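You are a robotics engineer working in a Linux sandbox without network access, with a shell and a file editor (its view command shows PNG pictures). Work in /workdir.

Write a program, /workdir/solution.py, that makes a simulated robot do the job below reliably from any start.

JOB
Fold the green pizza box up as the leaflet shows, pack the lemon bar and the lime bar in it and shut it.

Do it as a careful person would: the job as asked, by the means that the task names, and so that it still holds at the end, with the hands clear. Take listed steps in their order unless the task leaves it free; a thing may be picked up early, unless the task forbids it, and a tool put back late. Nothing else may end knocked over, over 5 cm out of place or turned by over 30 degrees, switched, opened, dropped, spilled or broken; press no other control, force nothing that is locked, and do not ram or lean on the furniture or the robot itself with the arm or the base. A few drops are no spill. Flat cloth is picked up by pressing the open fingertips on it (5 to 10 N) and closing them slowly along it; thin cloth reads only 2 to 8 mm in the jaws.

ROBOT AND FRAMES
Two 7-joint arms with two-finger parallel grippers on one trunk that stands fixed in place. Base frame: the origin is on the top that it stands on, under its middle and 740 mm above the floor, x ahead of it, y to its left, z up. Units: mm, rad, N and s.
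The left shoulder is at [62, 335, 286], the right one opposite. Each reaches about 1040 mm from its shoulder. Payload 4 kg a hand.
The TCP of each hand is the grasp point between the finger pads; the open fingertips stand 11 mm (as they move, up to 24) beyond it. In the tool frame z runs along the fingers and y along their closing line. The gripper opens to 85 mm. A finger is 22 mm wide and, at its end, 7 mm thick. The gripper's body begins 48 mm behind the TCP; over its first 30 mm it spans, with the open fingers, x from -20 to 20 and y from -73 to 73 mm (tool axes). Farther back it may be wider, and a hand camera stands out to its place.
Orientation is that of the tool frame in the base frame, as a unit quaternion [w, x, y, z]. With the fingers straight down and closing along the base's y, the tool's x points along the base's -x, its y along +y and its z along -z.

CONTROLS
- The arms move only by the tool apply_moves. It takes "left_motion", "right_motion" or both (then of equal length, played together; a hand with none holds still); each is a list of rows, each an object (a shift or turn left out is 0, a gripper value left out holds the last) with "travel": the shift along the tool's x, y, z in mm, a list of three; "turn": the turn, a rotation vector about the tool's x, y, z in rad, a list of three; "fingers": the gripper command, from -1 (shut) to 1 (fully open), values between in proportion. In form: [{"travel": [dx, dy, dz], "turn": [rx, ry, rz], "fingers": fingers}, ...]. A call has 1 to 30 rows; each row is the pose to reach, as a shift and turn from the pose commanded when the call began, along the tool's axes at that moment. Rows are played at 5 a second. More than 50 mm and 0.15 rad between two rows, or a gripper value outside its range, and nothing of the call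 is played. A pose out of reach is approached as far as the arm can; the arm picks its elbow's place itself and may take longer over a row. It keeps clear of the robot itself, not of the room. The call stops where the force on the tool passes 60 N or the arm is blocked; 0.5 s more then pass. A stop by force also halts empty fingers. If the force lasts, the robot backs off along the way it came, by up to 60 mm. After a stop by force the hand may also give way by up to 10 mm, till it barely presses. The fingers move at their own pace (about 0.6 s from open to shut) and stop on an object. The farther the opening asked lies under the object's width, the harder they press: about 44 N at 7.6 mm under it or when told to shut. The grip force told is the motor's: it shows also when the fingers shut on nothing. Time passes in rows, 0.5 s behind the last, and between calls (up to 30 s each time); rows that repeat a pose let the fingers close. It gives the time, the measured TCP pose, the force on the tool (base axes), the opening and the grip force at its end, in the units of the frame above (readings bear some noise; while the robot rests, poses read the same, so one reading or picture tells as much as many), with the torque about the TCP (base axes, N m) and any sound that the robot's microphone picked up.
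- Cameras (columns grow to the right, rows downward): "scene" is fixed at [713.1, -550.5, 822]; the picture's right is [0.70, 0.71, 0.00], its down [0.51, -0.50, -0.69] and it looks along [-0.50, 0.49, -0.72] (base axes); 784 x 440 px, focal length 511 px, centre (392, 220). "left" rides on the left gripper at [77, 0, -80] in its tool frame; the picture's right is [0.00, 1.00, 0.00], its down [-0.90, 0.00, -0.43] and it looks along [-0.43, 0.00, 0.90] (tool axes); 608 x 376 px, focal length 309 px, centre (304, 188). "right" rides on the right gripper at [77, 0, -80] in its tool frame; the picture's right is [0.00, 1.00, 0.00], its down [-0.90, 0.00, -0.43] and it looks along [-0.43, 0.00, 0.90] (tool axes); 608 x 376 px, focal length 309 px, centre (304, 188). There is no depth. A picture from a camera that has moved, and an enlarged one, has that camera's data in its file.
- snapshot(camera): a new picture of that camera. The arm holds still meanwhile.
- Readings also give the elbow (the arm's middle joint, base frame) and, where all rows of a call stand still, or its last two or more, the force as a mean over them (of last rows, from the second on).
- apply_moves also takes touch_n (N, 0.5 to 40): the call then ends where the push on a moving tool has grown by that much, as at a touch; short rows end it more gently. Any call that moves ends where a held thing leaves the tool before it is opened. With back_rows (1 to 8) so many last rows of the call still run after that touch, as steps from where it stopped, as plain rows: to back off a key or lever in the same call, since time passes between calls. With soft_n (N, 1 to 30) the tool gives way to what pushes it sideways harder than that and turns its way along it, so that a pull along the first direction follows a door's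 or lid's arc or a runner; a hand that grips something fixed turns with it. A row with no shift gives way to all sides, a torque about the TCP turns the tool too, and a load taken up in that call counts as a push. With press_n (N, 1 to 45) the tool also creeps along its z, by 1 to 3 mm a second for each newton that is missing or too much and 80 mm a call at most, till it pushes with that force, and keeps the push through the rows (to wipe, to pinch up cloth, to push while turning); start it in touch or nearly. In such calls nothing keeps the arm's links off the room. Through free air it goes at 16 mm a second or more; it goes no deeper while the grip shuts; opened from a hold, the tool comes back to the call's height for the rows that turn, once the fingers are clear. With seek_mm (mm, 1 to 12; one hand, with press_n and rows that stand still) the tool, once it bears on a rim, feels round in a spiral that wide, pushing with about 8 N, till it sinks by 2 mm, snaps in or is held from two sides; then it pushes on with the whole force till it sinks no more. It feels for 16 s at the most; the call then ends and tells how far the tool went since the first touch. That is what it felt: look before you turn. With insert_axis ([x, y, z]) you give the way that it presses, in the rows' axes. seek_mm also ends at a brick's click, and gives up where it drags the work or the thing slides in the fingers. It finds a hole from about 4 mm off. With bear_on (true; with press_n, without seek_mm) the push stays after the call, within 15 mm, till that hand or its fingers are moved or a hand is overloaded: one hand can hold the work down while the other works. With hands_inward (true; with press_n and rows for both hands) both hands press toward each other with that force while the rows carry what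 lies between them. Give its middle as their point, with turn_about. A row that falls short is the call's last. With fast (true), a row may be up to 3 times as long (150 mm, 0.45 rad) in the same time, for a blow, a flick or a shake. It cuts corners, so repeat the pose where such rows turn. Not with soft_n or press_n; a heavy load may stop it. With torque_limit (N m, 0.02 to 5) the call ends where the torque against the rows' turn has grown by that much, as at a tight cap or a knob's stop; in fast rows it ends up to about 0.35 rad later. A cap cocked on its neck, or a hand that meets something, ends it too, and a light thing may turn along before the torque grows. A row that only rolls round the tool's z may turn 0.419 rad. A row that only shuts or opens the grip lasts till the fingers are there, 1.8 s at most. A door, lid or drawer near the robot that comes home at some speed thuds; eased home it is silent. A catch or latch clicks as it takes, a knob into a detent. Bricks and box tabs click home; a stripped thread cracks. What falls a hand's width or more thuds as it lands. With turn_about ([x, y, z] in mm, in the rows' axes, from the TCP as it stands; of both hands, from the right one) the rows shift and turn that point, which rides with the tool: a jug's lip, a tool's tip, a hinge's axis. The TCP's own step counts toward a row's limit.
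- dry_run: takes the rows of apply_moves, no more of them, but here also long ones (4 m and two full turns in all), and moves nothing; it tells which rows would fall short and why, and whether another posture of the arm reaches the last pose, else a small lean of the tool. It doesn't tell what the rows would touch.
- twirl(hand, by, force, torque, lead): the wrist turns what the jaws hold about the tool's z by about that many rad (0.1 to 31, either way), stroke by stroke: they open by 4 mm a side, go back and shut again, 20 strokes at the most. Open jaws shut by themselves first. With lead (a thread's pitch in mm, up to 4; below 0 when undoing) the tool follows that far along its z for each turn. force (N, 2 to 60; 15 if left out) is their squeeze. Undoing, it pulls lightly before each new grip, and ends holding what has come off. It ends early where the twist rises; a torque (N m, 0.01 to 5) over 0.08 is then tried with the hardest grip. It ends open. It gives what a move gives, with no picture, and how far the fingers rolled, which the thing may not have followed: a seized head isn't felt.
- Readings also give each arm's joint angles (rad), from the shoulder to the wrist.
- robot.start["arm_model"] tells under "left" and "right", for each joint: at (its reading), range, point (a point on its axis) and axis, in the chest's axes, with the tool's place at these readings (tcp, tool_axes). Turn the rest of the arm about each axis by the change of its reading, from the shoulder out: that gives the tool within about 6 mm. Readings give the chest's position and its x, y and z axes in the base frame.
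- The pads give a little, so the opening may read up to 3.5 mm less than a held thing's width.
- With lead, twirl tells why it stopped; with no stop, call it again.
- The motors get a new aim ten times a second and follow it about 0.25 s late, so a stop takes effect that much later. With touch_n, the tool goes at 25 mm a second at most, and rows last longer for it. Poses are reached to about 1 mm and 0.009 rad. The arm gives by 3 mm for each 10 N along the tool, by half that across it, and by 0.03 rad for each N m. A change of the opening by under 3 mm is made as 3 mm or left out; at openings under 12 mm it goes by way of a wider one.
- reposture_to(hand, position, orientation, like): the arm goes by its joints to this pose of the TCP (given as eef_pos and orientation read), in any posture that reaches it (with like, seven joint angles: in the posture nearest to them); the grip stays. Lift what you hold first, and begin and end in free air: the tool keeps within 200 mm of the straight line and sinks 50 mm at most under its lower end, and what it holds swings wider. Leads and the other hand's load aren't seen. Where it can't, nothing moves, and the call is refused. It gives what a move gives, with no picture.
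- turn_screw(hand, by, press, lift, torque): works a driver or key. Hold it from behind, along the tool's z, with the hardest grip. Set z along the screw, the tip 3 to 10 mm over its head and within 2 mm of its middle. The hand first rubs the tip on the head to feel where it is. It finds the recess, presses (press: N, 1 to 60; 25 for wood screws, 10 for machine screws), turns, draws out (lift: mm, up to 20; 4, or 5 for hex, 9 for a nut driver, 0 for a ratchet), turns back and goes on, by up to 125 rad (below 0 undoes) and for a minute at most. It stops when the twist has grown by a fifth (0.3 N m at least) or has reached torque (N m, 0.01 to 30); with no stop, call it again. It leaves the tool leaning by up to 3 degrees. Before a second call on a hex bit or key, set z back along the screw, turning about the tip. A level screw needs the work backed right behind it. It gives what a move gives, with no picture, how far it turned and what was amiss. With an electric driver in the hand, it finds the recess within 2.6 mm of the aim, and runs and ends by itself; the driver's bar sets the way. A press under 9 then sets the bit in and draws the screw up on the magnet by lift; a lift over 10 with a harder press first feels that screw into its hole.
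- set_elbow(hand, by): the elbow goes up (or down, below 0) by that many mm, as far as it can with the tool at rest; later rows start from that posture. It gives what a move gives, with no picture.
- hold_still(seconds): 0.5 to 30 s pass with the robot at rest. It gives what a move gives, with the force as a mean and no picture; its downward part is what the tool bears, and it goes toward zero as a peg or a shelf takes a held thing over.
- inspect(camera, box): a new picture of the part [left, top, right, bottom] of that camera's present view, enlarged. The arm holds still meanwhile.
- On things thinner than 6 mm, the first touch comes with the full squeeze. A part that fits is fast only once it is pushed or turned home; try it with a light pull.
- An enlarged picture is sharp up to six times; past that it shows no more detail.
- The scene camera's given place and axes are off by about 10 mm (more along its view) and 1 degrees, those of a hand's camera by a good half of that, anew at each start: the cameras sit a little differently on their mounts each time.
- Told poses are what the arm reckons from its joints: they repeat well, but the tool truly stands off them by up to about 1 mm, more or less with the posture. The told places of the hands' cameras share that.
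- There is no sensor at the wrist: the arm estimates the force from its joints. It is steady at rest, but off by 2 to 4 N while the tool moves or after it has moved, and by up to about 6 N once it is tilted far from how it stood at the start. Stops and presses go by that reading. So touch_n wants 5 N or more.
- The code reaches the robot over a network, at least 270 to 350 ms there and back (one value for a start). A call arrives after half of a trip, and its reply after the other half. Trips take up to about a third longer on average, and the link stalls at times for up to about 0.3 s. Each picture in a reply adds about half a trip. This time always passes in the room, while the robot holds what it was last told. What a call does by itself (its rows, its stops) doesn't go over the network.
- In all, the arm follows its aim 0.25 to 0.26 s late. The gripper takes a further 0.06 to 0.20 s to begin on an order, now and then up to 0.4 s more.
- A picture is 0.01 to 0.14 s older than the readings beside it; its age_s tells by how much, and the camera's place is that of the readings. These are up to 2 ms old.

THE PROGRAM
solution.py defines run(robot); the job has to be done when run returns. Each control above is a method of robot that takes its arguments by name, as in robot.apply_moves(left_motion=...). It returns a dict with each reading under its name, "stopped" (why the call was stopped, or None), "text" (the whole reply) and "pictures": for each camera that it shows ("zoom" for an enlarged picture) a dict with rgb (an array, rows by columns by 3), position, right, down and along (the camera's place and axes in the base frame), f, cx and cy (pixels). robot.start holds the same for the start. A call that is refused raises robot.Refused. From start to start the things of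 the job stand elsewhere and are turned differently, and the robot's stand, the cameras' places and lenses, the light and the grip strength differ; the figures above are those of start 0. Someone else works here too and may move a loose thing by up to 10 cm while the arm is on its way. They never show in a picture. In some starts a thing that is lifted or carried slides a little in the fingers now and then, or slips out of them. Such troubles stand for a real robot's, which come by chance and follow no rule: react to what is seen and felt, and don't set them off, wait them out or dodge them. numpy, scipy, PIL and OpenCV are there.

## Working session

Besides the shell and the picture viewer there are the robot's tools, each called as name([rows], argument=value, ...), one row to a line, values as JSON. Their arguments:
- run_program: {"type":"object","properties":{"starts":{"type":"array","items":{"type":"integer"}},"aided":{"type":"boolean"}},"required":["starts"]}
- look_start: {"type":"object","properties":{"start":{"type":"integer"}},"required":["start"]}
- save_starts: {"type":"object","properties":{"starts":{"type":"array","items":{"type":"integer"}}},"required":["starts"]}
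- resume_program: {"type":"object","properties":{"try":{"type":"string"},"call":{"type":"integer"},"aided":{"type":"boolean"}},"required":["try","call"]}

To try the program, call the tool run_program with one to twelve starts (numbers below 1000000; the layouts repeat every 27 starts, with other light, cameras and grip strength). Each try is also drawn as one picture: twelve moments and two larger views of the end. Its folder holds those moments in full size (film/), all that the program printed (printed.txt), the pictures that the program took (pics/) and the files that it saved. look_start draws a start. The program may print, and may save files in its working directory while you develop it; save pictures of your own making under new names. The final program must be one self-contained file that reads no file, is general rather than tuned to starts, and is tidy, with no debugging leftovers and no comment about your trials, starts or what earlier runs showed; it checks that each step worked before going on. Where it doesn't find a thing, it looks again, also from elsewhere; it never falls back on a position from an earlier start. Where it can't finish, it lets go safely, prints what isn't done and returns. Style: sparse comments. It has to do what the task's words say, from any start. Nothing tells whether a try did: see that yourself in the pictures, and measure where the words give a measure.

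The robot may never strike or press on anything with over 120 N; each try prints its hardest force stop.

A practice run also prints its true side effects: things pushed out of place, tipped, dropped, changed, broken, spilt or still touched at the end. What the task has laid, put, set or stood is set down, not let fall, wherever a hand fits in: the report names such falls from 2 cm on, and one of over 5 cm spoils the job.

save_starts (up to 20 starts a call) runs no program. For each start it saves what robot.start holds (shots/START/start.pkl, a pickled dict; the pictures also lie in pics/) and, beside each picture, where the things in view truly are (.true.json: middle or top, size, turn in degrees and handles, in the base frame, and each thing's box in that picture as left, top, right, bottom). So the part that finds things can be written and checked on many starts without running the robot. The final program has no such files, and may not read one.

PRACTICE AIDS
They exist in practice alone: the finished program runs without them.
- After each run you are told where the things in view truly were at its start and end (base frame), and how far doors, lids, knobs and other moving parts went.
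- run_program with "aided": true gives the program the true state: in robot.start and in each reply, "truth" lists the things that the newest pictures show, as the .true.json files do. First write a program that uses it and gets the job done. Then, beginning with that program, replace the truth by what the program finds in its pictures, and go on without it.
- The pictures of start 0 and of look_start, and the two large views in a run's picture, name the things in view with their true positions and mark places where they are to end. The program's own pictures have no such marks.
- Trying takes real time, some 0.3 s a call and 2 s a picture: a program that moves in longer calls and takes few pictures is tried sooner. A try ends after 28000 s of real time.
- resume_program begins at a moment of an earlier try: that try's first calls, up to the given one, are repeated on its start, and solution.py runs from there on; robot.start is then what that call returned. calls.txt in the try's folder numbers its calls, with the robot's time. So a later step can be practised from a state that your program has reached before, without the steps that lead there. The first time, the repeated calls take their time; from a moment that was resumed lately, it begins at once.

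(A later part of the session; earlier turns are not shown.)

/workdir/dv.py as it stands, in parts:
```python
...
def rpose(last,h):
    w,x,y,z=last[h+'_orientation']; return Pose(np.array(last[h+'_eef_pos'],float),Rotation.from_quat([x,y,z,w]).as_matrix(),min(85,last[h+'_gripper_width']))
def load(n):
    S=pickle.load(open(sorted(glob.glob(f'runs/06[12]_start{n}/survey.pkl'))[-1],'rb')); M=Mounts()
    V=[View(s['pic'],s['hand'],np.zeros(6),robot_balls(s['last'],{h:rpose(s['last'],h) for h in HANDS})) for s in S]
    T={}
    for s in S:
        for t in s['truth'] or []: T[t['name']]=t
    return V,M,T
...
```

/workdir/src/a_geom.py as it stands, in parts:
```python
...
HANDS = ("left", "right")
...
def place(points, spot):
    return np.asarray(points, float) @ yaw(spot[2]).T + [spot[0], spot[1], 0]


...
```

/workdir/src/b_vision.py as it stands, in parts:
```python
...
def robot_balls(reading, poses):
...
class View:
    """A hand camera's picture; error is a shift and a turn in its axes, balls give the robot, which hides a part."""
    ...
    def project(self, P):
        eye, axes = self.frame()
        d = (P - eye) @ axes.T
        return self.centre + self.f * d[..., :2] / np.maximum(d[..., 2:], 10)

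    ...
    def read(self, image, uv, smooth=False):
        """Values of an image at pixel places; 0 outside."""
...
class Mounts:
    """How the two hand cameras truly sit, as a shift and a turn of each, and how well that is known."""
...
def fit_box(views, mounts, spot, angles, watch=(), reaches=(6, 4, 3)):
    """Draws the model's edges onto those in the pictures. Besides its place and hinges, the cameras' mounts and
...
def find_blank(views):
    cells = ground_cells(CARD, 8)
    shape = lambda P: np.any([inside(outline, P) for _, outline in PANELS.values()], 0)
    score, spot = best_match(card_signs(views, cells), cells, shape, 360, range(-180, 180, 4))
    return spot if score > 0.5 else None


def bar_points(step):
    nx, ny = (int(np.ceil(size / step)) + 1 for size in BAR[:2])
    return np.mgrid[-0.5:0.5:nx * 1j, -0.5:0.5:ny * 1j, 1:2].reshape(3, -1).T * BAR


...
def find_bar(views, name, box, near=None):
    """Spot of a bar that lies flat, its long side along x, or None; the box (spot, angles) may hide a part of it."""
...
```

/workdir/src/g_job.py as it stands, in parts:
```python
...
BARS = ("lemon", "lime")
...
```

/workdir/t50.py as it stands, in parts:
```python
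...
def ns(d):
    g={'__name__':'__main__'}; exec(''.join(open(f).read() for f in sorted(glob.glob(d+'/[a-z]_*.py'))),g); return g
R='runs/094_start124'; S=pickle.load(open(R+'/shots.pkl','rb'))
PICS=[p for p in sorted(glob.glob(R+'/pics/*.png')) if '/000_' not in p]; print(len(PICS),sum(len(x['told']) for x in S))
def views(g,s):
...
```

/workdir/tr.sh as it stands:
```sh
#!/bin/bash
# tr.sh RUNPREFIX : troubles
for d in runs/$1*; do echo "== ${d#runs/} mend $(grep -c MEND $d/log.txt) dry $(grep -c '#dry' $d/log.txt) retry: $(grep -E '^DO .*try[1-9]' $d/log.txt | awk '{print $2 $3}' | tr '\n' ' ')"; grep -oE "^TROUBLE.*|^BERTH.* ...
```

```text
truly, at the end (base frame, mm): green pizza box middle [213.0, 97.0, 2.0], turned 180.0 degrees; green pizza box inside top [213.0, 95.0, 3.0], turned 180.0 degrees; green pizza box lid middle [213.0, 92.0, 50.0], turned to 91.1 degrees (shut 90.0, open 0.0); green pizza box back wall middle [212.0, 15.0, 27.0], turned to 90.5 degrees (shut 90.0, open 0.0); green pizza box left lid wing middle [285.0, 95.0, 31.0], turned to 88.0 degrees (shut 90.0, open 0.0); green pizza box right lid wing middle [140.0, 95.0, 31.0], turned to 88.0 degrees (shut 90.0, open 0.0); green pizza box left side middle [289.0, 97.0, 27.0], turned to 90.0 degrees (shut 90.0, open 0.0); green pizza box right side middle [136.0, 97.0, 27.0], turned to 89.9 degrees (shut 90.0, open 0.0); green pizza box wall top middle [213.0, 175.0, 53.0], turned to 80.0 degrees (shut 90.0, open 0.0); green pizza box lid flap middle [213.0, 164.0, 28.0], turned to 101.3 degrees (shut 90.0, open 0.0); green pizza box inner wall middle [213.0, 172.0, 29.0], turned to 99.1 degrees (shut 90.0, open 0.0); green pizza box front wall middle [213.0, 179.0, 27.0], turned to 89.5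 degrees (shut 90.0, open 0.0)
truly, parts that move: green pizza box left lid wing turns from 90 (shut) to 0 (open) degrees: 0 at the start, -0.1 to 106.9 on the way, 88 at the end; green pizza box left back ear turns from 90 (shut) to 0 (open) degrees: 0 at the start, -69 to 157.2 on the way, 90 at the end; green pizza box left front ear turns from 90 (shut) to 0 (open) degrees: -0 at the start, -69.1 to 159.3 on the way, 89.6 at the end; green pizza box lid turns from 90 (shut) to 0 (open) degrees: -0 at the start, -0.8 to 91.1 on the way, 91.1 at the end; green pizza box back wall turns from 90 (shut) to 0 (open) degrees: -0 at the start, -3.1 to 90.5 on the way, 90.5 at the end; green pizza box left side turns from 90 (shut) to 0 (open) degrees: -0 at the start, -0.1 to 158 on the way, 90 at the end; green pizza box lid flap turns from 90 (shut) to 0 (open) degrees: 0 at the start, 0 to 172 on the way, 101.3 at the end; green pizza box inner wall turns from 90 (shut) to 0 (open) degrees: -0 at the start, -0 to 112.7 on the way, 99.1 at the end
The box is folded, holds both bars and is shut.

start 146: the program ran to its end; ended at 910 s after 489 calls; force stops 0; side effects: none; picture: runs/096_start146/film.png
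truly, at the start (base frame, mm): green pizza box middle [174.0, -176.0, 2.0], turned 171.0 degrees; lemon bar middle [134.0, 115.0, 10.0], turned 98.0 degrees; green pizza box inside top [174.0, -177.0, 3.0], turned 171.0 degrees; lime bar middle [159.0, 227.0, 10.0], turned -47.0 degrees; green pizza box left side middle [275.0, -191.0, 2.0], turned to -0.0 degrees (shut 90.0, open 0.0); green pizza box left front ear middle [291.0, -85.0, 2.0], turned to -0.0 degrees (shut 90.0, open 0.0); green pizza box left back ear middle [259.0, -297.0, 2.0], turned to 0.0 degrees (shut 90.0, open 0.0); green pizza box inner wall middle [199.0, -13.0, 2.0], turned to 0.0 degrees (shut 90.0, open 0.0); green pizza box front wall middle [191.0, -70.0, 2.0], turned to -0.0 degrees (shut 90.0, open 0.0); green pizza box wall top middle [195.0, -41.0, 2.0], turned to -0.0 degrees (shut 90.0, open 0.0)
truly, at the end (base frame, mm): green pizza box middle [263.0, 74.0, 2.0], turned 179.0 degrees; green pizza box inside top [263.0, 73.0, 3.0], turned 179.0 degrees; green pizza box lid middle [263.0, 70.0, 50.0], turned to 91.1 degrees (shut 90.0, open 0.0); green pizza box left lid wing middle [336.0, 71.0, 31.0], turned to 88.0 degrees (shut 90.0, open 0.0); green pizza box wall top middle [265.0, 153.0, 53.0], turned to 79.5 degrees (shut 90.0, open 0.0); green pizza box left side middle [340.0, 73.0, 27.0], turned to 89.9 degrees (shut 90.0, open 0.0); green pizza box back wall middle [262.0, -7.0, 27.0], turned to 90.5 degrees (shut 90.0, open 0.0); green pizza box lid flap middle [265.0, 142.0, 28.0], turned to 101.2 degrees (shut 90.0, open 0.0); green pizza box inner wall middle [265.0, 149.0, 29.0], turned to 99.5 degrees (shut 90.0, open 0.0); green pizza box front wall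 middle [265.0, 156.0, 27.0], turned to 89.5 degrees (shut 90.0, open 0.0); green pizza box right lid wing middle [191.0, 74.0, 31.0], turned to 88.1 degrees (shut 90.0, open 0.0); green pizza box right side middle [187.0, 76.0, 27.0], turned to 90.7 degrees (shut 90.0, open 0.0)
truly, parts that move: green pizza box left side turns from 90 (shut) to 0 (open) degrees: -0 at the start, -0.1 to 159.1 on the way, 89.9 at the end; green pizza box left front ear turns from 90 (shut) to 0 (open) degrees: -0 at the start, -72.7 to 158.8 on the way, 89.6 at the end; green pizza box left back ear turns from 90 (shut) to 0 (open) degrees: 0 at the start, -72.6 to 156.8 on the way, 90 at the end; green pizza box inner wall turns from 90 (shut) to 0 (open) degrees: 0 at the start, -0.8 to 116.5 on the way, 99.5 at the end; green pizza box front wall turns from 90 (shut) to 0 (open) degrees: -0 at the start, -0.1 to 90.5 on the way, 89.5 at the end; green pizza box wall top turns from 90 (shut) to 0 (open) degrees: -0 at the start, -1.2 to 80.9 on the way, 79.5 at the end; green pizza box right side turns from 90 (shut) to 0 (open) degrees: -0 at the start, -0.1 to 156.7 on the way, 90.7 at the end; green pizza box back wall turns from 90 (shut) to 0 (open) degrees: -0 at the start, -3.7 to 90.5 on the way, 90.5 at the end
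The box is folded, holds both bars and is shut.

start 147: the program ran to its end; ended at 93 s after 50 calls; force stops 0; side effects: none; picture: runs/096_start147/film.png
truly, at the start (base frame, mm): green pizza box middle [188.0, -116.0, 2.0], turned -167.0 degrees; lemon bar middle [226.0, 226.0, 10.0], turned -40.0 degrees; green pizza box inside top [189.0, -117.0, 3.0], turned -167.0 degrees; lime bar middle [115.0, 125.0, 10.0], turned -11.0 degrees; green pizza box left back ear middle [312.0, -196.0, 2.0], turned to 0.0 degrees (shut 90.0, open 0.0); green pizza box left side middle [288.0, -92.0, 2.0], turned to -0.0 degrees (shut 90.0, open 0.0); green pizza box left front ear middle [263.0, 12.0, 2.0], turned to -0.0 degrees (shut 90.0, open 0.0); green pizza box left lid wing middle [326.0, -301.0, 2.0], turned to 0.0 degrees (shut 90.0, open 0.0); green pizza box back wall middle [213.0, -220.0, 2.0], turned to -0.0 degrees (shut 90.0, open 0.0); green pizza box lid middle [236.0, -319.0, 2.0], turned to 0.0 degrees (shut 90.0, open 0.0); green pizza box front wall middle [164.0, -11.0, 2.0], turned to -0.0 degrees (shut 90.0, open 0.0)
truly, at the end (base frame, mm): green pizza box middle [188.0, -116.0, 2.0], turned -167.0 degrees; lemon bar middle [226.0, 226.0, 10.0], turned -40.0 degrees; green pizza box inside top [189.0, -117.0, 3.0], turned -167.0 degrees; lime bar middle [115.0, 125.0, 10.0], turned -11.0 degrees
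truly, parts that move: green pizza box left back ear turns from 90 (shut) to 0 (open) degrees: 0 at the start, 0 to 0 on the way, 0 at the end; green pizza box left side turns from 90 (shut) to 0 (open) degrees: -0 at the start, -0 to -0 on the way, -0 at the end; green pizza box left front ear turns from 90 (shut) to 0 (open) degrees: -0 at the start, -0 to -0 on the way, -0 at the end; green pizza box left lid wing turns from 90 (shut) to 0 (open) degrees: 0 at the start, 0 to 0 on the way, 0 at the end; green pizza box back wall turns from 90 (shut) to 0 (open) degrees: -0 at the start, -0 to -0 on the way, -0 at the end; green pizza box lid turns from 90 (shut) to 0 (open) degrees: 0 at the start, 0 to 0 on the way, 0 at the end; green pizza box front wall turns from 90 (shut) to 0 (open) degrees: -0 at the start, -0 to -0 on the way, -0 at the end; green pizza box right back ear turns from 90 (shut) to 0 (open) degrees: 0 at the start, 0 to 0 on the way, 0 at the end
Stopped: the flat box and both bars were not found
Not done: folding up a side, turning an ear in, lifting the front wall, rolling the front wall over, locking the front wall, folding up a wing, folding up the flap, raising the back wall, packing the bars, bringing the lid down, shutting the lid

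start 148: the program ran to its end; ended at 918 s after 468 calls; force stops 0; side effects: none; picture: runs/096_start148/film.png
truly, at the start (base frame, mm): green pizza box middle [237.0, -127.0, 2.0], turned -176.0 degrees; lemon bar middle [230.0, 144.0, 10.0], turned 155.0 degrees; green pizza box inside top [237.0, -128.0, 3.0], turned -176.0 degrees; lime bar middle [69.0, 211.0, 10.0], turned 21.0 degrees; green pizza box left side middle [339.0, -120.0, 2.0], turned to -0.0 degrees (shut 90.0, open 0.0); green pizza box left front ear middle [332.0, -13.0, 2.0], turned to -0.0 degrees (shut 90.0, open 0.0); green pizza box left back ear middle [346.0, -227.0, 2.0], turned to 0.0 degrees (shut 90.0, open 0.0); green pizza box front wall middle [230.0, -20.0, 2.0], turned to -0.0 degrees (shut 90.0, open 0.0); green pizza box back wall middle [244.0, -234.0, 2.0], turned to -0.0 degrees (shut 90.0, open 0.0); green pizza box wall top middle [228.0, 9.0, 2.0], turned to -0.0 degrees (shut 90.0, open 0.0); green pizza box left lid wing middle [343.0, -333.0, 2.0], turned to 0.0 degrees (shut 90.0, open 0.0); green pizza box inner wall middle [226.0, 38.0, 2.0], turned to 0.0 degrees (shut 90.0, open 0.0); green pizza box lid middle [251.0, -336.0, 2.0], turned to 0.0 degrees (shut 90.0, open 0.0); green pizza box right side middle [135.0, -134.0, 2.0], turned to -0.0 degrees (shut 90.0, open 0.0)
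truly, at the end (base frame, mm): green pizza box inside top [239.0, 115.0, 3.0], turned -167.0 degrees; green pizza box back wall middle [257.0, 37.0, 27.0], turned to 90.5 degrees (shut 90.0, open 0.0); green pizza box lid middle [240.0, 112.0, 50.0], turned to 91.2 degrees (shut 90.0, open 0.0); green pizza box right lid wing middle [168.0, 99.0, 31.0], turned to 88.0 degrees (shut 90.0, open 0.0); green pizza box right side middle [164.0, 100.0, 27.0], turned to 90.0 degrees (shut 90.0, open 0.0); green pizza box left lid wing middle [310.0, 131.0, 31.0], turned to 88.0 degrees (shut 90.0, open 0.0); green pizza box left side middle [314.0, 133.0, 27.0], turned to 89.9 degrees (shut 90.0, open 0.0); green pizza box wall top middle [222.0, 193.0, 53.0], turned to 80.1 degrees (shut 90.0, open 0.0); green pizza box lid flap middle [225.0, 182.0, 28.0], turned to 101.4 degrees (shut 90.0, open 0.0); green pizza box inner wall middle [223.0, 190.0, 28.0], turned to 99.0 degrees (shut 90.0, open 0.0); green pizza box front wall middle [221.0, 197.0, 27.0], turned to 89.5 degrees (shut 90.0, open 0.0)
truly, parts that move: green pizza box left side turns from 90 (shut) to 0 (open) degrees: -0 at the start, -0.1 to 158.5 on the way, 89.9 at the end; green pizza box left front ear turns from 90 (shut) to 0 (open) degrees: -0 at the start, -70.7 to 158.1 on the way, 89.6 at the end; green pizza box left back ear turns from 90 (shut) to 0 (open) degrees: 0 at the start, -70.6 to 155.6 on the way, 90 at the end; green pizza box front wall turns from 90 (shut) to 0 (open) degrees: -0 at the start, -0 to 90.5 on the way, 89.5 at the end; green pizza box back wall turns from 90 (shut) to 0 (open) degrees: -0 at the start, -2.9 to 90.5 on the way, 90.5 at the end; green pizza box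 wall top turns from 90 (shut) to 0 (open) degrees: -0 at the start, -0 to 80.9 on the way, 80.1 at the end; green pizza box left lid wing turns from 90 (shut) to 0 (open) degrees: 0 at the start, -0.1 to 101.1 on the way, 88 at the end; green pizza box inner wall turns from 90 (shut) to 0 (open) degrees: 0 at the start, 0 to 111.6 on the way, 99 at the end
The box is folded, holds both bars and is shut.

start 149: the program ran to its end; ended at 943 s after 501 calls; force stops 0; side effects: none; picture: runs/096_start149/film.png
truly, at the start (base frame, mm): green pizza box middle [182.0, -98.0, 2.0], turned -151.0 degrees; lemon bar middle [169.0, 279.0, 10.0], turned -168.0 degrees; green pizza box inside top [183.0, -99.0, 3.0], turned -151.0 degrees; lime bar middle [235.0, 110.0, 10.0], turned -108.0 degrees; green pizza box left lid wing middle [365.0, -240.0, 2.0], turned to 0.0 degrees (shut 90.0, open 0.0); green pizza box left back ear middle [323.0, -142.0, 2.0], turned to 0.0 degrees (shut 90.0, open 0.0); green pizza box left side middle [271.0, -48.0, 2.0], turned to -0.0 degrees (shut 90.0, open 0.0); green pizza box lid middle [283.0, -281.0, 2.0], turned to -0.0 degrees (shut 90.0, open 0.0); green pizza box back wall middle [234.0, -192.0, 2.0], turned to -0.0 degrees (shut 90.0, open 0.0); green pizza box lid flap middle [330.0, -366.0, 2.0], turned to 0.0 degrees (shut 90.0, open 0.0); green pizza box left front ear middle [219.0, 46.0, 2.0], turned to -0.0 degrees (shut 90.0, open 0.0); green pizza box right lid wing middle [204.0, -328.0, 2.0], turned to 0.0 degrees (shut 90.0, open 0.0)
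truly, at the end (base frame, mm): green pizza box middle [231.0, 51.0, 2.0], turned 180.0 degrees; green pizza box inside top [231.0, 49.0, 3.0], turned 180.0 degrees; green pizza box lid middle [231.0, 46.0, 50.0], turned to 91.7 degrees (shut 90.0, open 0.0); green pizza box left lid wing middle [304.0, 49.0, 30.0], turned to 88.0 degrees (shut 90.0, open 0.0); green pizza box left side middle [307.0, 51.0, 27.0], turned to 90.2 degrees (shut 90.0, open 0.0); green pizza box wall top middle [231.0, 129.0, 53.0], turned to 80.4 degrees (shut 90.0, open 0.0); green pizza box lid flap middle [231.0, 118.0, 26.0], turned to 100.7 degrees (shut 90.0, open 0.0); green pizza box inner wall middle [231.0, 126.0, 28.0], turned to 98.6 degrees (shut 90.0, open 0.0); green pizza box front wall middle [231.0, 133.0, 27.0], turned to 89.5 degrees (shut 90.0, open 0.0); green pizza box back wall middle [231.0, -31.0, 27.0], turned to 90.5 degrees (shut 90.0, open 0.0); green pizza box right lid wing middle [158.0, 49.0, 30.0], turned to 88.0 degrees (shut 90.0, open 0.0); green pizza box right side middle [154.0, 51.0, 27.0], turned to 89.9 degrees (shut 90.0, open 0.0)
truly, parts that move: green pizza box left lid wing turns from 90 (shut) to 0 (open) degrees: 0 at the start, -0.1 to 103.8 on the way, 88 at the end; green pizza box left back ear turns from 90 (shut) to 0 (open) degrees: 0 at the start, -63.7 to 155.8 on the way, 90 at the end; green pizza box left side turns from 90 (shut) to 0 (open) degrees: -0 at the start, -0.1 to 156.4 on the way, 90.2 at the end; green pizza box lid turns from 90 (shut) to 0 (open) degrees: -0 at the start, -0.6 to 91.7 on the way, 91.7 at the end; green pizza box back wall turns from 90 (shut) to 0 (open) degrees: -0 at the start, -3.4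 to 90.5 on the way, 90.5 at the end; green pizza box lid flap turns from 90 (shut) to 0 (open) degrees: 0 at the start, 0 to 171.8 on the way, 100.7 at the end; green pizza box left front ear turns from 90 (shut) to 0 (open) degrees: -0 at the start, -63.7 to 156.4 on the way, 89.6 at the end; green pizza box right lid wing turns from 90 (shut) to 0 (open) degrees: 0 at the start, -0.1 to 100.1 on the way, 88 at the end
The box is folded, holds both bars and is shut.

start 153: the program ran to its end; ended at 973 s after 501 calls; force stops 0; side effects: none; picture: runs/096_start153/film.png
truly, at the start (base frame, mm): green pizza box middle [167.0, 1.0, 2.0], turned 12.0 degrees; lemon bar middle [-5.0, -216.0, 10.0], turned -19.0 degrees; green pizza box inside top [167.0, 2.0, 3.0], turned 12.0 degrees; green pizza box right front ear middle [289.0, -84.0, 2.0], turned to -0.0 degrees (shut 90.0, open 0.0); green pizza box right side middle [267.0, 21.0, 2.0], turned to -0.0 degrees (shut 90.0, open 0.0); leaflet middle [440.0, 198.0, 133.0], turned -100.0 degrees; green pizza box front wall middle [189.0, -104.0, 2.0], turned to -0.0 degrees (shut 90.0, open 0.0); green pizza box right back ear middle [246.0, 126.0, 2.0], turned to 0.0 degrees (shut 90.0, open 0.0); green pizza box wall top middle [195.0, -133.0, 2.0], turned to -0.0 degrees (shut 90.0, open 0.0); loaf tin middle [495.0, -280.0, 35.0], turned -84.0 degrees; green pizza box inner wall middle [200.0, -160.0, 2.0], turned to 0.0 degrees (shut 90.0, open 0.0); green pizza box back wall middle [146.0, 106.0, 2.0], turned to -0.0 degrees (shut 90.0, open 0.0); green pizza box left front ear middle [89.0, -125.0, 2.0], turned to -0.0 degrees (shut 90.0, open 0.0); green pizza box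 right lid wing middle [215.0, 227.0, 2.0], turned to 0.0 degrees (shut 90.0, open 0.0); green pizza box left side middle [67.0, -20.0, 2.0], turned to -0.0 degrees (shut 90.0, open 0.0); green pizza box lid middle [125.0, 206.0, 2.0], turned to 0.0 degrees (shut 90.0, open 0.0)
truly, at the end (base frame, mm): green pizza box inside top [181.0, -68.0, 3.0], turned 0.0 degrees; green pizza box lid middle [181.0, -65.0, 50.0], turned to 91.5 degrees (shut 90.0, open 0.0); green pizza box left lid wing middle [108.0, -68.0, 30.0], turned to 87.9 degrees (shut 90.0, open 0.0); green pizza box left side middle [104.0, -70.0, 27.0], turned to 89.7 degrees (shut 90.0, open 0.0); green pizza box right lid wing middle [254.0, -69.0, 30.0], turned to 88.1 degrees (shut 90.0, open 0.0); green pizza box right side middle [257.0, -70.0, 27.0], turned to 90.7 degrees (shut 90.0, open 0.0); green pizza box back wall middle [182.0, 11.0, 27.0], turned to 90.5 degrees (shut 90.0, open 0.0); green pizza box wall top middle [181.0, -149.0, 53.0], turned to 78.0 degrees (shut 90.0, open 0.0); green pizza box lid flap middle [181.0, -137.0, 27.0], turned to 100.0 degrees (shut 90.0, open 0.0); green pizza box inner wall middle [181.0, -145.0, 29.0], turned to 101.0 degrees (shut 90.0, open 0.0); green pizza box front wall middle [181.0, -152.0, 27.0], turned to 89.6 degrees (shut 90.0, open 0.0); leaflet middle [440.0, 198.0, 133.0], turned -100.0 degrees; loaf tin middle [495.0, -280.0, 35.0], turned -84.0 degrees
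truly, parts that move: green pizza box right front ear turns from 90 (shut) to 0 (open) degrees: -0 at the start, -69.7 to 158.5 on the way, 89.6 at the end; green pizza box right side turns from 90 (shut) to 0 (open) degrees: -0 at the start, -0 to 158.2 on the way, 90.7 at the end; green pizza box front wall turns from 90 (shut) to 0 (open) degrees: -0 at the start, -0.2 to 90.5 on the way, 89.6 at the end; green pizza box right back ear turns from 90 (shut) to 0 (open) degrees: 0 at the start, -68.9 to 158.9 on the way, 90.8 at the end; green pizza box wall top turns from 90 (shut) to 0 (open) degrees: -0 at the start, -0 to 80.7 on the way, 78 at the end; green pizza box inner wall turns from 90 (shut) to 0 (open) degrees: 0 at the start, 0 to 108.3 on the way, 101 at the end; green pizza box back wall turns from 90 (shut) to 0 (open) degrees: -0 at the start, -3.2 to 90.5 on the way, 90.5 at the end; green pizza box left front ear turns from 90 (shut) to 0 (open) degrees: -0 at the start, -55.3 to 153.9 on the way, 89.6 at the end
The box is folded, holds both bars and is shut.
```

```bash
cd /workdir && cat > t52.py <<'EOF'
exec(open('dv.py').read())
from PIL import Image
def run_views(R,errors=False):
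    S=pickle.load(open(R+'/shots.pkl','rb')); P=iter([p for p in sorted(glob.glob(R+'/pics/*.png')) if '/000_' not in p]); out=[]
    for s in S:
        last=s['last']; balls=robot_balls(last,{h:rpose(last,h) for h in HANDS}); ps=[next(P) for _ in s['told']]
        def mk(s=s,ps=ps,balls=balls):
            V=[]
            for (told,f,c),p in zip(s['told'],ps):
                h=p.split('_')[-1][:-4]
                V.append(View(dict(rgb=np.array(Image.open(p).convert('RGB')),position=told[0],right=told[1][0],down=told[1][1],along=told[1][2],f=f,cx=c[0]+.5,cy=c[1]+.5),h,s['mounts'][HANDS.index(h)].copy() if errors else np.zeros(6),balls))
            return V
        out.append((s,mk))
    return out
if __name__=='__main__':
    S=run_views(sys.argv[1]); V=sum((mk() for s,mk in S[:4]),[]); M=Mounts()
    sp=find_blank(V); print(sp)
    if sp is not None:
        fit=fit_box(V,M,sp,{},reaches=(12,12,8,5,3,2)); print(fit.spot,fit.share,[find_bar(V,n,(fit.spot,{})) for n in BARS])
    ims=[]
    for v in V[:6]:
        m=np.dstack([v.bar['lemon'],v.card|v.bar['lemon'],v.bar['lime']])*255.; ims.append(np.hstack([v.rgb,m]))
    cv2.imwrite('v/m.png',cv2.resize(np.vstack([np.hstack(ims[i:i+2]) for i in (0,2,4)]),None,fx=.7,fy=.7)[...,::-1])
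EOF
python3 t52.py runs/096_start147; ./tr.sh 096 150 | head -60
```

```text
None
== 096_start141 mend 6 dry 0 retry: LiftFronttry1 
== 096_start143 mend 10 dry 0 retry: LiftFronttry1 
== 096_start144 mend 13 dry 0 retry: LiftFronttry1 
== 096_start145 mend 16 dry 0 retry: Eare-- Eare+- 
== 096_start146 mend 15 dry 0 retry: LiftFronttry1 
== 096_start147 mend 0 dry 0 retry: 
== 096_start148 mend 13 dry 0 retry: 
== 096_start149 mend 13 dry 0 retry: LiftFronttry1 
      1 TROUBLE stopped in row 2 (right hand): the held thing left the tool; the commanded pose is now the measured one @must<carry<h<park<make_room
      1 TROUBLE stopped in row 2 (right hand): the held thing left the tool; the commanded pose is now the measured one @must<carry<h<pack<advance
== 096_start153 mend 9 dry 0 retry: 
== 096_start163 mend 14 dry 0 retry: Folds- Folds- LiftFronttry1 
== 096_start164 mend 9 dry 0 retry: 
== 096_start166 mend 14 dry 0 retry: [ WARN:0@1.486] global loadsave.cpp:1063 imwrite_ Unsupported depth image for selected encoder is fallbacked to CV_8U.
```

View /workdir/v/m.png

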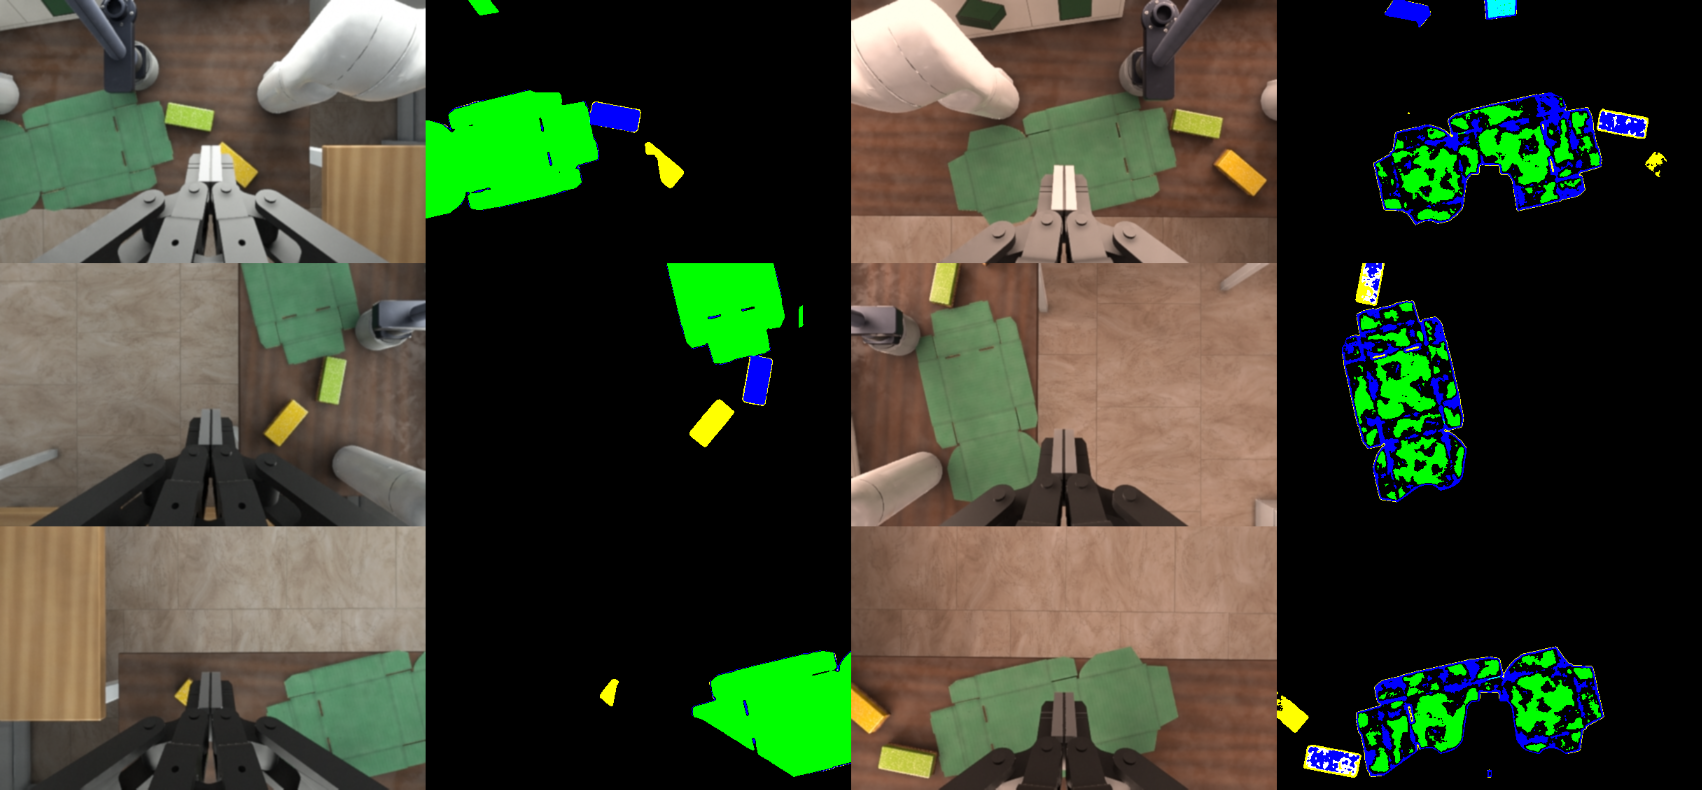

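```bash
cd /workdir && ls shots | wc -l && ls shots | tr '\n' ' ' && ls shots/1 shots/1/pics && head -c 600 shots/1/pics/000_left.true.json; for r in runs/*/shots.pkl; do dirname $r | sed 's/.*start//'; done | sort -un | wc -l
```

```text
27
0 1 10 11 12 13 14 15 16 17 18 19 2 20 21 22 23 24 25 26 3 4 5 6 7 8 9 shots/1:
pics
start.pkl

shots/1/pics:
000_left.json
000_left.png
000_left.true.json
000_right.json
000_right.png
000_right.true.json
000_scene.json
000_scene.png
000_scene.true.json
{"time_s": 0.0, "things": [{"name": "green pizza box", "centre": [100.0, -145.0, 2.0], "size": [153.0, 163.0, 3.0], "yaw": -178.0, "tilt": 0, "foot_top_z": [0.0, 3.0]}, {"name": "lemon bar", "centre": [177.0, 213.0, 10.0], "size": [49.0, 109.0, 19.0], "yaw": 21.0, "tilt": 0, "foot_top_z": [0.0, 19.0]}, {"name": "green pizza box inside", "top": [100.0, -147.0, 3.0], "size": [126.0, 126.0], "yaw": -178.0}, {"name": "lime bar", "centre": [53.0, 192.0, 10.0], "size": [49.0, 109.0, 19.0], "yaw": 7.0, "tilt": 0, "foot_top_z": [0.0, 19.0]}, {"name": "green pizza box left back ear", "centre": [205.0, 54
```

save_starts(starts=[1000,1001,1002,1003,1004,1005,1006,1007,1008,1009,1010,1011,1012,1013,1014,1015,1016,1017,1018,1019])

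```text
shots/1000: start.pkl, pics/000_scene.true.json, pics/000_right.true.json, pics/000_left.true.json
shots/1001: start.pkl, pics/000_scene.true.json, pics/000_right.true.json, pics/000_left.true.json
shots/1002: start.pkl, pics/000_scene.true.json, pics/000_right.true.json, pics/000_left.true.json
shots/1003: start.pkl, pics/000_scene.true.json, pics/000_right.true.json, pics/000_left.true.json
shots/1004: start.pkl, pics/000_scene.true.json, pics/000_right.true.json, pics/000_left.true.json
shots/1005: start.pkl, pics/000_scene.true.json, pics/000_right.true.json, pics/000_left.true.json
shots/1006: start.pkl, pics/000_scene.true.json, pics/000_right.true.json, pics/000_left.true.json
shots/1007: start.pkl, pics/000_scene.true.json, pics/000_right.true.json, pics/000_left.true.json
shots/1008: start.pkl, pics/000_scene.true.json, pics/000_right.true.json, pics/000_left.true.json
shots/1009: start.pkl, pics/000_scene.true.json, pics/000_right.true.json, pics/000_left.true.json
shots/1010: start.pkl, pics/000_scene.true.json, pics/000_right.true.json, pics/000_left.true.json
shots/1011: start.pkl, pics/000_scene.true.json, pics/000_right.true.json, pics/000_left.true.json
shots/1012: start.pkl, pics/000_scene.true.json, pics/000_right.true.json, pics/000_left.true.json
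shots/1013: start.pkl, pics/000_scene.true.json, pics/000_right.true.json, pics/000_left.true.json
shots/1014: start.pkl, pics/000_scene.true.json, pics/000_right.true.json, pics/000_left.true.json
shots/1015: start.pkl, pics/000_scene.true.json, pics/000_right.true.json, pics/000_left.true.json
shots/1016: start.pkl, pics/000_scene.true.json, pics/000_right.true.json, pics/000_left.true.json
shots/1017: start.pkl, pics/000_scene.true.json, pics/000_right.true.json, pics/000_left.true.json
shots/1018: start.pkl, pics/000_scene.true.json, pics/000_right.true.json, pics/000_left.true.json
shots/1019: start.pkl, pics/000_scene.true.json, pics/000_right.true.json, pics/000_left.true.json
```

```bash
cd /workdir && cat > t53.py <<'EOF'
import sys; sys.argv=sys.argv[:1]
exec(open('t52.py').read().split("if __name__")[0])
seen={}
for f in sorted(glob.glob('runs/*/shots.pkl')):
    R=f[:-10]; n=int(R.split('start')[-1])
    try:
        S=pickle.load(open(f,'rb'))
        if len(S)>=4 and S[0]['by'] in('tour','survey') and S[0]['call']<12 and len(glob.glob(R+'/pics/*.png'))>=11: seen[n]=R
    except Exception as e: pass
print(len(seen)); pickle.dump(seen,open('seen.pkl','wb'))
TR={}
for n in range(27):
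    T={}
    for f in glob.glob(f'shots/{n}/pics/*.true.json'):
        for t in json.load(open(f))['things']: T[t['name']]=t
    TR[n]=T
D={}
for n,R in seen.items():
    T=TR[n%27]; S=run_views(R); V=sum((mk() for s,mk in S[:4]),[])
    b=T['green pizza box']; sp=np.r_[b['centre'][:2],b['yaw']]
    P={'card':place(np.r_[np.mgrid[-110:110:8,-110:110:8,3:4].reshape(3,-1).T,np.mgrid[-60:60:8,110:270:8,3:4].reshape(3,-1).T],sp)}
    for k in BARS:
        if k+' bar' in T: t=T[k+' bar']; P[k]=place(bar_points(4)*[.7,.5,1],np.r_[t['centre'][:2],t['yaw']-90])
    for h in HANDS:
        d={}
        for k,p in P.items():
            c=np.vstack([v.read(v.rgb,v.project(p))[v.read(v.open,v.project(p))>0] for v in V if v.hand==h]); d[k]=np.median(c,0) if len(c)>20 else np.full(3,np.nan)
        d['grip']=np.array([cv2.resize(v.rgb,None,fx=.25,fy=.25,interpolation=cv2.INTER_AREA) for v in V if v.hand==h]).astype('u1')
        D[n,h]=d
pickle.dump(D,open('colours.pkl','wb'))
im=np.array([d['grip'] for d in D.values()]).reshape(-1,94,152,3).astype(float)
rg=np.log((im[...,0]+2)/(im[...,1]+2)); 
cv2.imwrite('v/m.png',cv2.resize(np.hstack([im.mean(0)[...,::-1],np.dstack([np.clip(rg.std(0)*1500,0,255)]*3)]).astype('u1'),None,fx=4,fy=4))
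EOF
python3 t53.py
```

```text
50
```

View /workdir/v/m.png

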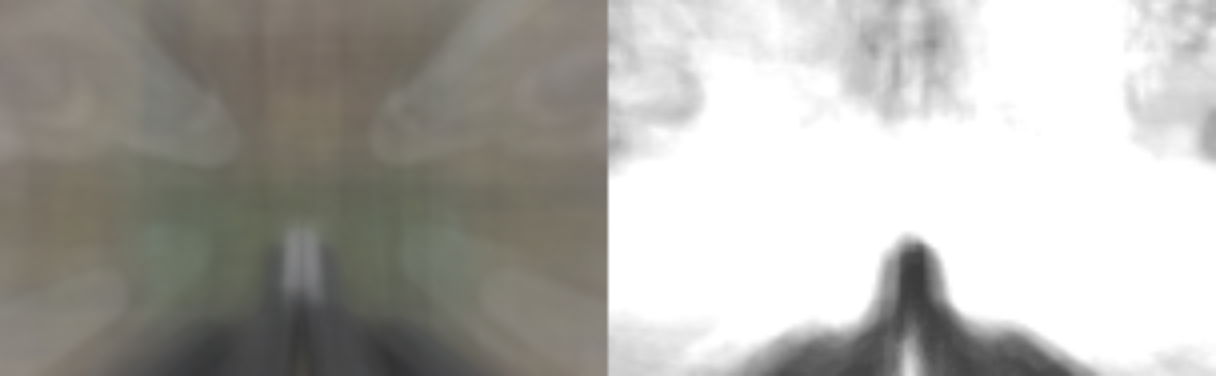

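```bash
cd /workdir && cat > t54.py <<'EOF'
import pickle,numpy as np
np.set_printoptions(precision=3,suppress=True,linewidth=200)
D=pickle.load(open('colours.pkl','rb')); K=list(D)
ch=lambda c:np.log(np.stack([c[...,0]/c[...,1],c[...,2]/c[...,1]],-1))
def grip(d,per=False):
    g=d['grip'].astype(float); px=np.concatenate([g[:,87:,52:68].reshape(len(g),-1,3),g[:,87:,84:100].reshape(len(g),-1,3)],1)
    return px.mean(1) if per else px.mean((0,1))
G=np.array([ch(grip(D[k])) for k in K])
print('grip',G.mean(0),G.std(0),'per view spread',np.mean([ch(grip(D[k],True)).std(0) for k in K],0),'level',np.percentile([grip(D[k],True)[:,1] for k in K],[0,5,50,95,100]))
for n in ('card','lemon','lime'):
    C=np.array([ch(D[k].get(n,np.full(3,np.nan))) for k in K]); ok=np.isfinite(C).all(1)
    print(n,ok.sum(),C[ok].mean(0),'raw sd',C[ok].std(0),'balanced',(C-G)[ok].mean(0),(C-G)[ok].std(0),'range',(C-G)[ok].min(0),(C-G)[ok].max(0),'slope',[round(np.polyfit(G[ok,i],C[ok,i],1)[0],2) for i in (0,1)])
o=np.argsort(G[:,0])
for i in [*o[:4],*o[-6:]]: print(K[i],G[i],ch(D[K[i]]['card']),D[K[i]]['card'].round(),D[K[i]].get('lemon',np.zeros(3)).round(),D[K[i]].get('lime',np.zeros(3)).round())
EOF
python3 t54.py
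```

```text
grip [-0.003  0.015] [0.044 0.05 ] per view spread [0.011 0.012] level [ 20.478  28.256  51.4   143.54  207.808]
card 100 [-0.445 -0.257] raw sd [0.04  0.042] balanced [-0.442 -0.272] [0.015 0.02 ] range [-0.477 -0.339] [-0.408 -0.22 ] slope [np.float64(0.84), np.float64(0.78)]
lemon 99 [ 0.141 -1.173] raw sd [0.05  0.188] balanced [ 0.145 -1.189] [0.037 0.173] range [-0.001 -1.543] [ 0.204 -0.344] slope [np.float64(0.8), np.float64(1.57)]
lime 99 [-0.18  -0.802] raw sd [0.039 0.129] balanced [-0.176 -0.817] [0.021 0.116] range [-0.222 -0.992] [-0.107 -0.441] slope [np.float64(0.77), np.float64(1.1)]
(25, 'left') [-0.11   0.088] [-0.564 -0.185] [ 74. 130. 108.] [221. 214.  91.] [155. 204.  94.]
(125, 'left') [-0.105  0.087] [-0.525 -0.238] [46. 78. 62.] [187. 170.  45.] [104. 139.  57.]
(12, 'left') [-0.085  0.12 ] [-0.521 -0.161] [ 88. 148. 126.] [252. 235.  86.] [182. 229. 137.]
(78, 'left') [-0.08   0.077] [-0.508 -0.19 ] [ 91. 152. 126.] [232. 222.  91.] [188. 227. 155.]
(2, 'left') [ 0.06  -0.052] [-0.375 -0.327] [ 74. 108.  78.] [245. 196.  48.] [165. 189.  73.]
(138, 'right') [ 0.061 -0.05 ] [-0.405 -0.301] [57. 86. 64.] [216. 174.  42.] [122. 143.  63.]
(9, 'right') [ 0.064 -0.062] [-0.378 -0.301] [ 77. 113.  83.] [235. 189.  50.] [131. 151.  59.]
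(2, 'right') [ 0.068 -0.094] [-0.395 -0.314] [ 69. 103.  75.] [202. 162.  47.] [128. 149.  57.]
(146, 'left') [0.069 0.022] [-0.372 -0.246] [ 97. 141. 110.] [249. 218. 110.] [167. 189.  89.]
(147, 'right') [ 0.195 -0.118] [-0.271 -0.382] [ 98. 129.  88.] [246. 178.  43.] [200. 203.  78.]
```

save_starts(starts=[1020,1021,1022,1023,1024,1025,1026,1027,1028,1029,1030,1031,1032,1033,1034,1035,1036,1037,1038,1039])

```text
shots/1020: start.pkl, pics/000_scene.true.json, pics/000_right.true.json, pics/000_left.true.json
shots/1021: start.pkl, pics/000_scene.true.json, pics/000_right.true.json, pics/000_left.true.json
shots/1022: start.pkl, pics/000_scene.true.json, pics/000_right.true.json, pics/000_left.true.json
shots/1023: start.pkl, pics/000_scene.true.json, pics/000_right.true.json, pics/000_left.true.json
shots/1024: start.pkl, pics/000_scene.true.json, pics/000_right.true.json, pics/000_left.true.json
shots/1025: start.pkl, pics/000_scene.true.json, pics/000_right.true.json, pics/000_left.true.json
shots/1026: start.pkl, pics/000_scene.true.json, pics/000_right.true.json, pics/000_left.true.json
shots/1027: start.pkl, pics/000_scene.true.json, pics/000_right.true.json, pics/000_left.true.json
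shots/1028: start.pkl, pics/000_scene.true.json, pics/000_right.true.json, pics/000_left.true.json
shots/1029: start.pkl, pics/000_scene.true.json, pics/000_right.true.json, pics/000_left.true.json
shots/1030: start.pkl, pics/000_scene.true.json, pics/000_right.true.json, pics/000_left.true.json
shots/1031: start.pkl, pics/000_scene.true.json, pics/000_right.true.json, pics/000_left.true.json
shots/1032: start.pkl, pics/000_scene.true.json, pics/000_right.true.json, pics/000_left.true.json
shots/1033: start.pkl, pics/000_scene.true.json, pics/000_right.true.json, pics/000_left.true.json
shots/1034: start.pkl, pics/000_scene.true.json, pics/000_right.true.json, pics/000_left.true.json
shots/1035: start.pkl, pics/000_scene.true.json, pics/000_right.true.json, pics/000_left.true.json
shots/1036: start.pkl, pics/000_scene.true.json, pics/000_right.true.json, pics/000_left.true.json
shots/1037: start.pkl, pics/000_scene.true.json, pics/000_right.true.json, pics/000_left.true.json
shots/1038: start.pkl, pics/000_scene.true.json, pics/000_right.true.json, pics/000_left.true.json
shots/1039: start.pkl, pics/000_scene.true.json, pics/000_right.true.json, pics/000_left.true.json
```

save_starts(starts=[1040,1041,1042,1043,1044,1045,1046,1047,1048,1049,1050,1051,1052,1053,1054,1055,1056,1057,1058,1059])

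```text
shots/1040: start.pkl, pics/000_scene.true.json, pics/000_right.true.json, pics/000_left.true.json
shots/1041: start.pkl, pics/000_scene.true.json, pics/000_right.true.json, pics/000_left.true.json
shots/1042: start.pkl, pics/000_scene.true.json, pics/000_right.true.json, pics/000_left.true.json
shots/1043: start.pkl, pics/000_scene.true.json, pics/000_right.true.json, pics/000_left.true.json
shots/1044: start.pkl, pics/000_scene.true.json, pics/000_right.true.json, pics/000_left.true.json
shots/1045: start.pkl, pics/000_scene.true.json, pics/000_right.true.json, pics/000_left.true.json
shots/1046: start.pkl, pics/000_scene.true.json, pics/000_right.true.json, pics/000_left.true.json
shots/1047: start.pkl, pics/000_scene.true.json, pics/000_right.true.json, pics/000_left.true.json
shots/1048: start.pkl, pics/000_scene.true.json, pics/000_right.true.json, pics/000_left.true.json
shots/1049: start.pkl, pics/000_scene.true.json, pics/000_right.true.json, pics/000_left.true.json
shots/1050: start.pkl, pics/000_scene.true.json, pics/000_right.true.json, pics/000_left.true.json
shots/1051: start.pkl, pics/000_scene.true.json, pics/000_right.true.json, pics/000_left.true.json
shots/1052: start.pkl, pics/000_scene.true.json, pics/000_right.true.json, pics/000_left.true.json
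shots/1053: start.pkl, pics/000_scene.true.json, pics/000_right.true.json, pics/000_left.true.json
shots/1054: start.pkl, pics/000_scene.true.json, pics/000_right.true.json, pics/000_left.true.json
shots/1055: start.pkl, pics/000_scene.true.json, pics/000_right.true.json, pics/000_left.true.json
shots/1056: start.pkl, pics/000_scene.true.json, pics/000_right.true.json, pics/000_left.true.json
shots/1057: start.pkl, pics/000_scene.true.json, pics/000_right.true.json, pics/000_left.true.json
shots/1058: start.pkl, pics/000_scene.true.json, pics/000_right.true.json, pics/000_left.true.json
shots/1059: start.pkl, pics/000_scene.true.json, pics/000_right.true.json, pics/000_left.true.json
```

save_starts(starts=[1060,1061,1062,1063,1064,1065,1066,1067,1068,1069,1070,1071,1072,1073,1074,1075,1076,1077,1078,1079])

```text
shots/1060: start.pkl, pics/000_scene.true.json, pics/000_right.true.json, pics/000_left.true.json
shots/1061: start.pkl, pics/000_scene.true.json, pics/000_right.true.json, pics/000_left.true.json
shots/1062: start.pkl, pics/000_scene.true.json, pics/000_right.true.json, pics/000_left.true.json
shots/1063: start.pkl, pics/000_scene.true.json, pics/000_right.true.json, pics/000_left.true.json
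shots/1064: start.pkl, pics/000_scene.true.json, pics/000_right.true.json, pics/000_left.true.json
shots/1065: start.pkl, pics/000_scene.true.json, pics/000_right.true.json, pics/000_left.true.json
shots/1066: start.pkl, pics/000_scene.true.json, pics/000_right.true.json, pics/000_left.true.json
shots/1067: start.pkl, pics/000_scene.true.json, pics/000_right.true.json, pics/000_left.true.json
shots/1068: start.pkl, pics/000_scene.true.json, pics/000_right.true.json, pics/000_left.true.json
shots/1069: start.pkl, pics/000_scene.true.json, pics/000_right.true.json, pics/000_left.true.json
shots/1070: start.pkl, pics/000_scene.true.json, pics/000_right.true.json, pics/000_left.true.json
shots/1071: start.pkl, pics/000_scene.true.json, pics/000_right.true.json, pics/000_left.true.json
shots/1072: start.pkl, pics/000_scene.true.json, pics/000_right.true.json, pics/000_left.true.json
shots/1073: start.pkl, pics/000_scene.true.json, pics/000_right.true.json, pics/000_left.true.json
shots/1074: start.pkl, pics/000_scene.true.json, pics/000_right.true.json, pics/000_left.true.json
shots/1075: start.pkl, pics/000_scene.true.json, pics/000_right.true.json, pics/000_left.true.json
shots/1076: start.pkl, pics/000_scene.true.json, pics/000_right.true.json, pics/000_left.true.json
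shots/1077: start.pkl, pics/000_scene.true.json, pics/000_right.true.json, pics/000_left.true.json
shots/1078: start.pkl, pics/000_scene.true.json, pics/000_right.true.json, pics/000_left.true.json
shots/1079: start.pkl, pics/000_scene.true.json, pics/000_right.true.json, pics/000_left.true.json
```

save_starts(starts=[1080,1081,1082,1083,1084,1085,1086,1087,1088,1089,1090,1091,1092,1093,1094,1095,1096,1097,1098,1099])

```text
shots/1080: start.pkl, pics/000_scene.true.json, pics/000_right.true.json, pics/000_left.true.json
shots/1081: start.pkl, pics/000_scene.true.json, pics/000_right.true.json, pics/000_left.true.json
shots/1082: start.pkl, pics/000_scene.true.json, pics/000_right.true.json, pics/000_left.true.json
shots/1083: start.pkl, pics/000_scene.true.json, pics/000_right.true.json, pics/000_left.true.json
shots/1084: start.pkl, pics/000_scene.true.json, pics/000_right.true.json, pics/000_left.true.json
shots/1085: start.pkl, pics/000_scene.true.json, pics/000_right.true.json, pics/000_left.true.json
shots/1086: start.pkl, pics/000_scene.true.json, pics/000_right.true.json, pics/000_left.true.json
shots/1087: start.pkl, pics/000_scene.true.json, pics/000_right.true.json, pics/000_left.true.json
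shots/1088: start.pkl, pics/000_scene.true.json, pics/000_right.true.json, pics/000_left.true.json
shots/1089: start.pkl, pics/000_scene.true.json, pics/000_right.true.json, pics/000_left.true.json
shots/1090: start.pkl, pics/000_scene.true.json, pics/000_right.true.json, pics/000_left.true.json
shots/1091: start.pkl, pics/000_scene.true.json, pics/000_right.true.json, pics/000_left.true.json
shots/1092: start.pkl, pics/000_scene.true.json, pics/000_right.true.json, pics/000_left.true.json
shots/1093: start.pkl, pics/000_scene.true.json, pics/000_right.true.json, pics/000_left.true.json
shots/1094: start.pkl, pics/000_scene.true.json, pics/000_right.true.json, pics/000_left.true.json
shots/1095: start.pkl, pics/000_scene.true.json, pics/000_right.true.json, pics/000_left.true.json
shots/1096: start.pkl, pics/000_scene.true.json, pics/000_right.true.json, pics/000_left.true.json
shots/1097: start.pkl, pics/000_scene.true.json, pics/000_right.true.json, pics/000_left.true.json
shots/1098: start.pkl, pics/000_scene.true.json, pics/000_right.true.json, pics/000_left.true.json
shots/1099: start.pkl, pics/000_scene.true.json, pics/000_right.true.json, pics/000_left.true.json
```

save_starts(starts=[1100,1101,1102,1103,1104,1105,1106,1107,1108,1109,1110,1111,1112,1113,1114,1115,1116,1117,1118,147])

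```text
shots/1100: start.pkl, pics/000_scene.true.json, pics/000_right.true.json, pics/000_left.true.json
shots/1101: start.pkl, pics/000_scene.true.json, pics/000_right.true.json, pics/000_left.true.json
shots/1102: start.pkl, pics/000_scene.true.json, pics/000_right.true.json, pics/000_left.true.json
shots/1103: start.pkl, pics/000_scene.true.json, pics/000_right.true.json, pics/000_left.true.json
shots/1104: start.pkl, pics/000_scene.true.json, pics/000_right.true.json, pics/000_left.true.json
shots/1105: start.pkl, pics/000_scene.true.json, pics/000_right.true.json, pics/000_left.true.json
shots/1106: start.pkl, pics/000_scene.true.json, pics/000_right.true.json, pics/000_left.true.json
shots/1107: start.pkl, pics/000_scene.true.json, pics/000_right.true.json, pics/000_left.true.json
shots/1108: start.pkl, pics/000_scene.true.json, pics/000_right.true.json, pics/000_left.true.json
shots/1109: start.pkl, pics/000_scene.true.json, pics/000_right.true.json, pics/000_left.true.json
shots/1110: start.pkl, pics/000_scene.true.json, pics/000_right.true.json, pics/000_left.true.json
shots/1111: start.pkl, pics/000_scene.true.json, pics/000_right.true.json, pics/000_left.true.json
shots/1112: start.pkl, pics/000_scene.true.json, pics/000_right.true.json, pics/000_left.true.json
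shots/1113: start.pkl, pics/000_scene.true.json, pics/000_right.true.json, pics/000_left.true.json
shots/1114: start.pkl, pics/000_scene.true.json, pics/000_right.true.json, pics/000_left.true.json
shots/1115: start.pkl, pics/000_scene.true.json, pics/000_right.true.json, pics/000_left.true.json
shots/1116: start.pkl, pics/000_scene.true.json, pics/000_right.true.json, pics/000_left.true.json
shots/1117: start.pkl, pics/000_scene.true.json, pics/000_right.true.json, pics/000_left.true.json
shots/1118: start.pkl, pics/000_scene.true.json, pics/000_right.true.json, pics/000_left.true.json
shots/147: start.pkl, pics/000_scene.true.json, pics/000_right.true.json, pics/000_left.true.json
```

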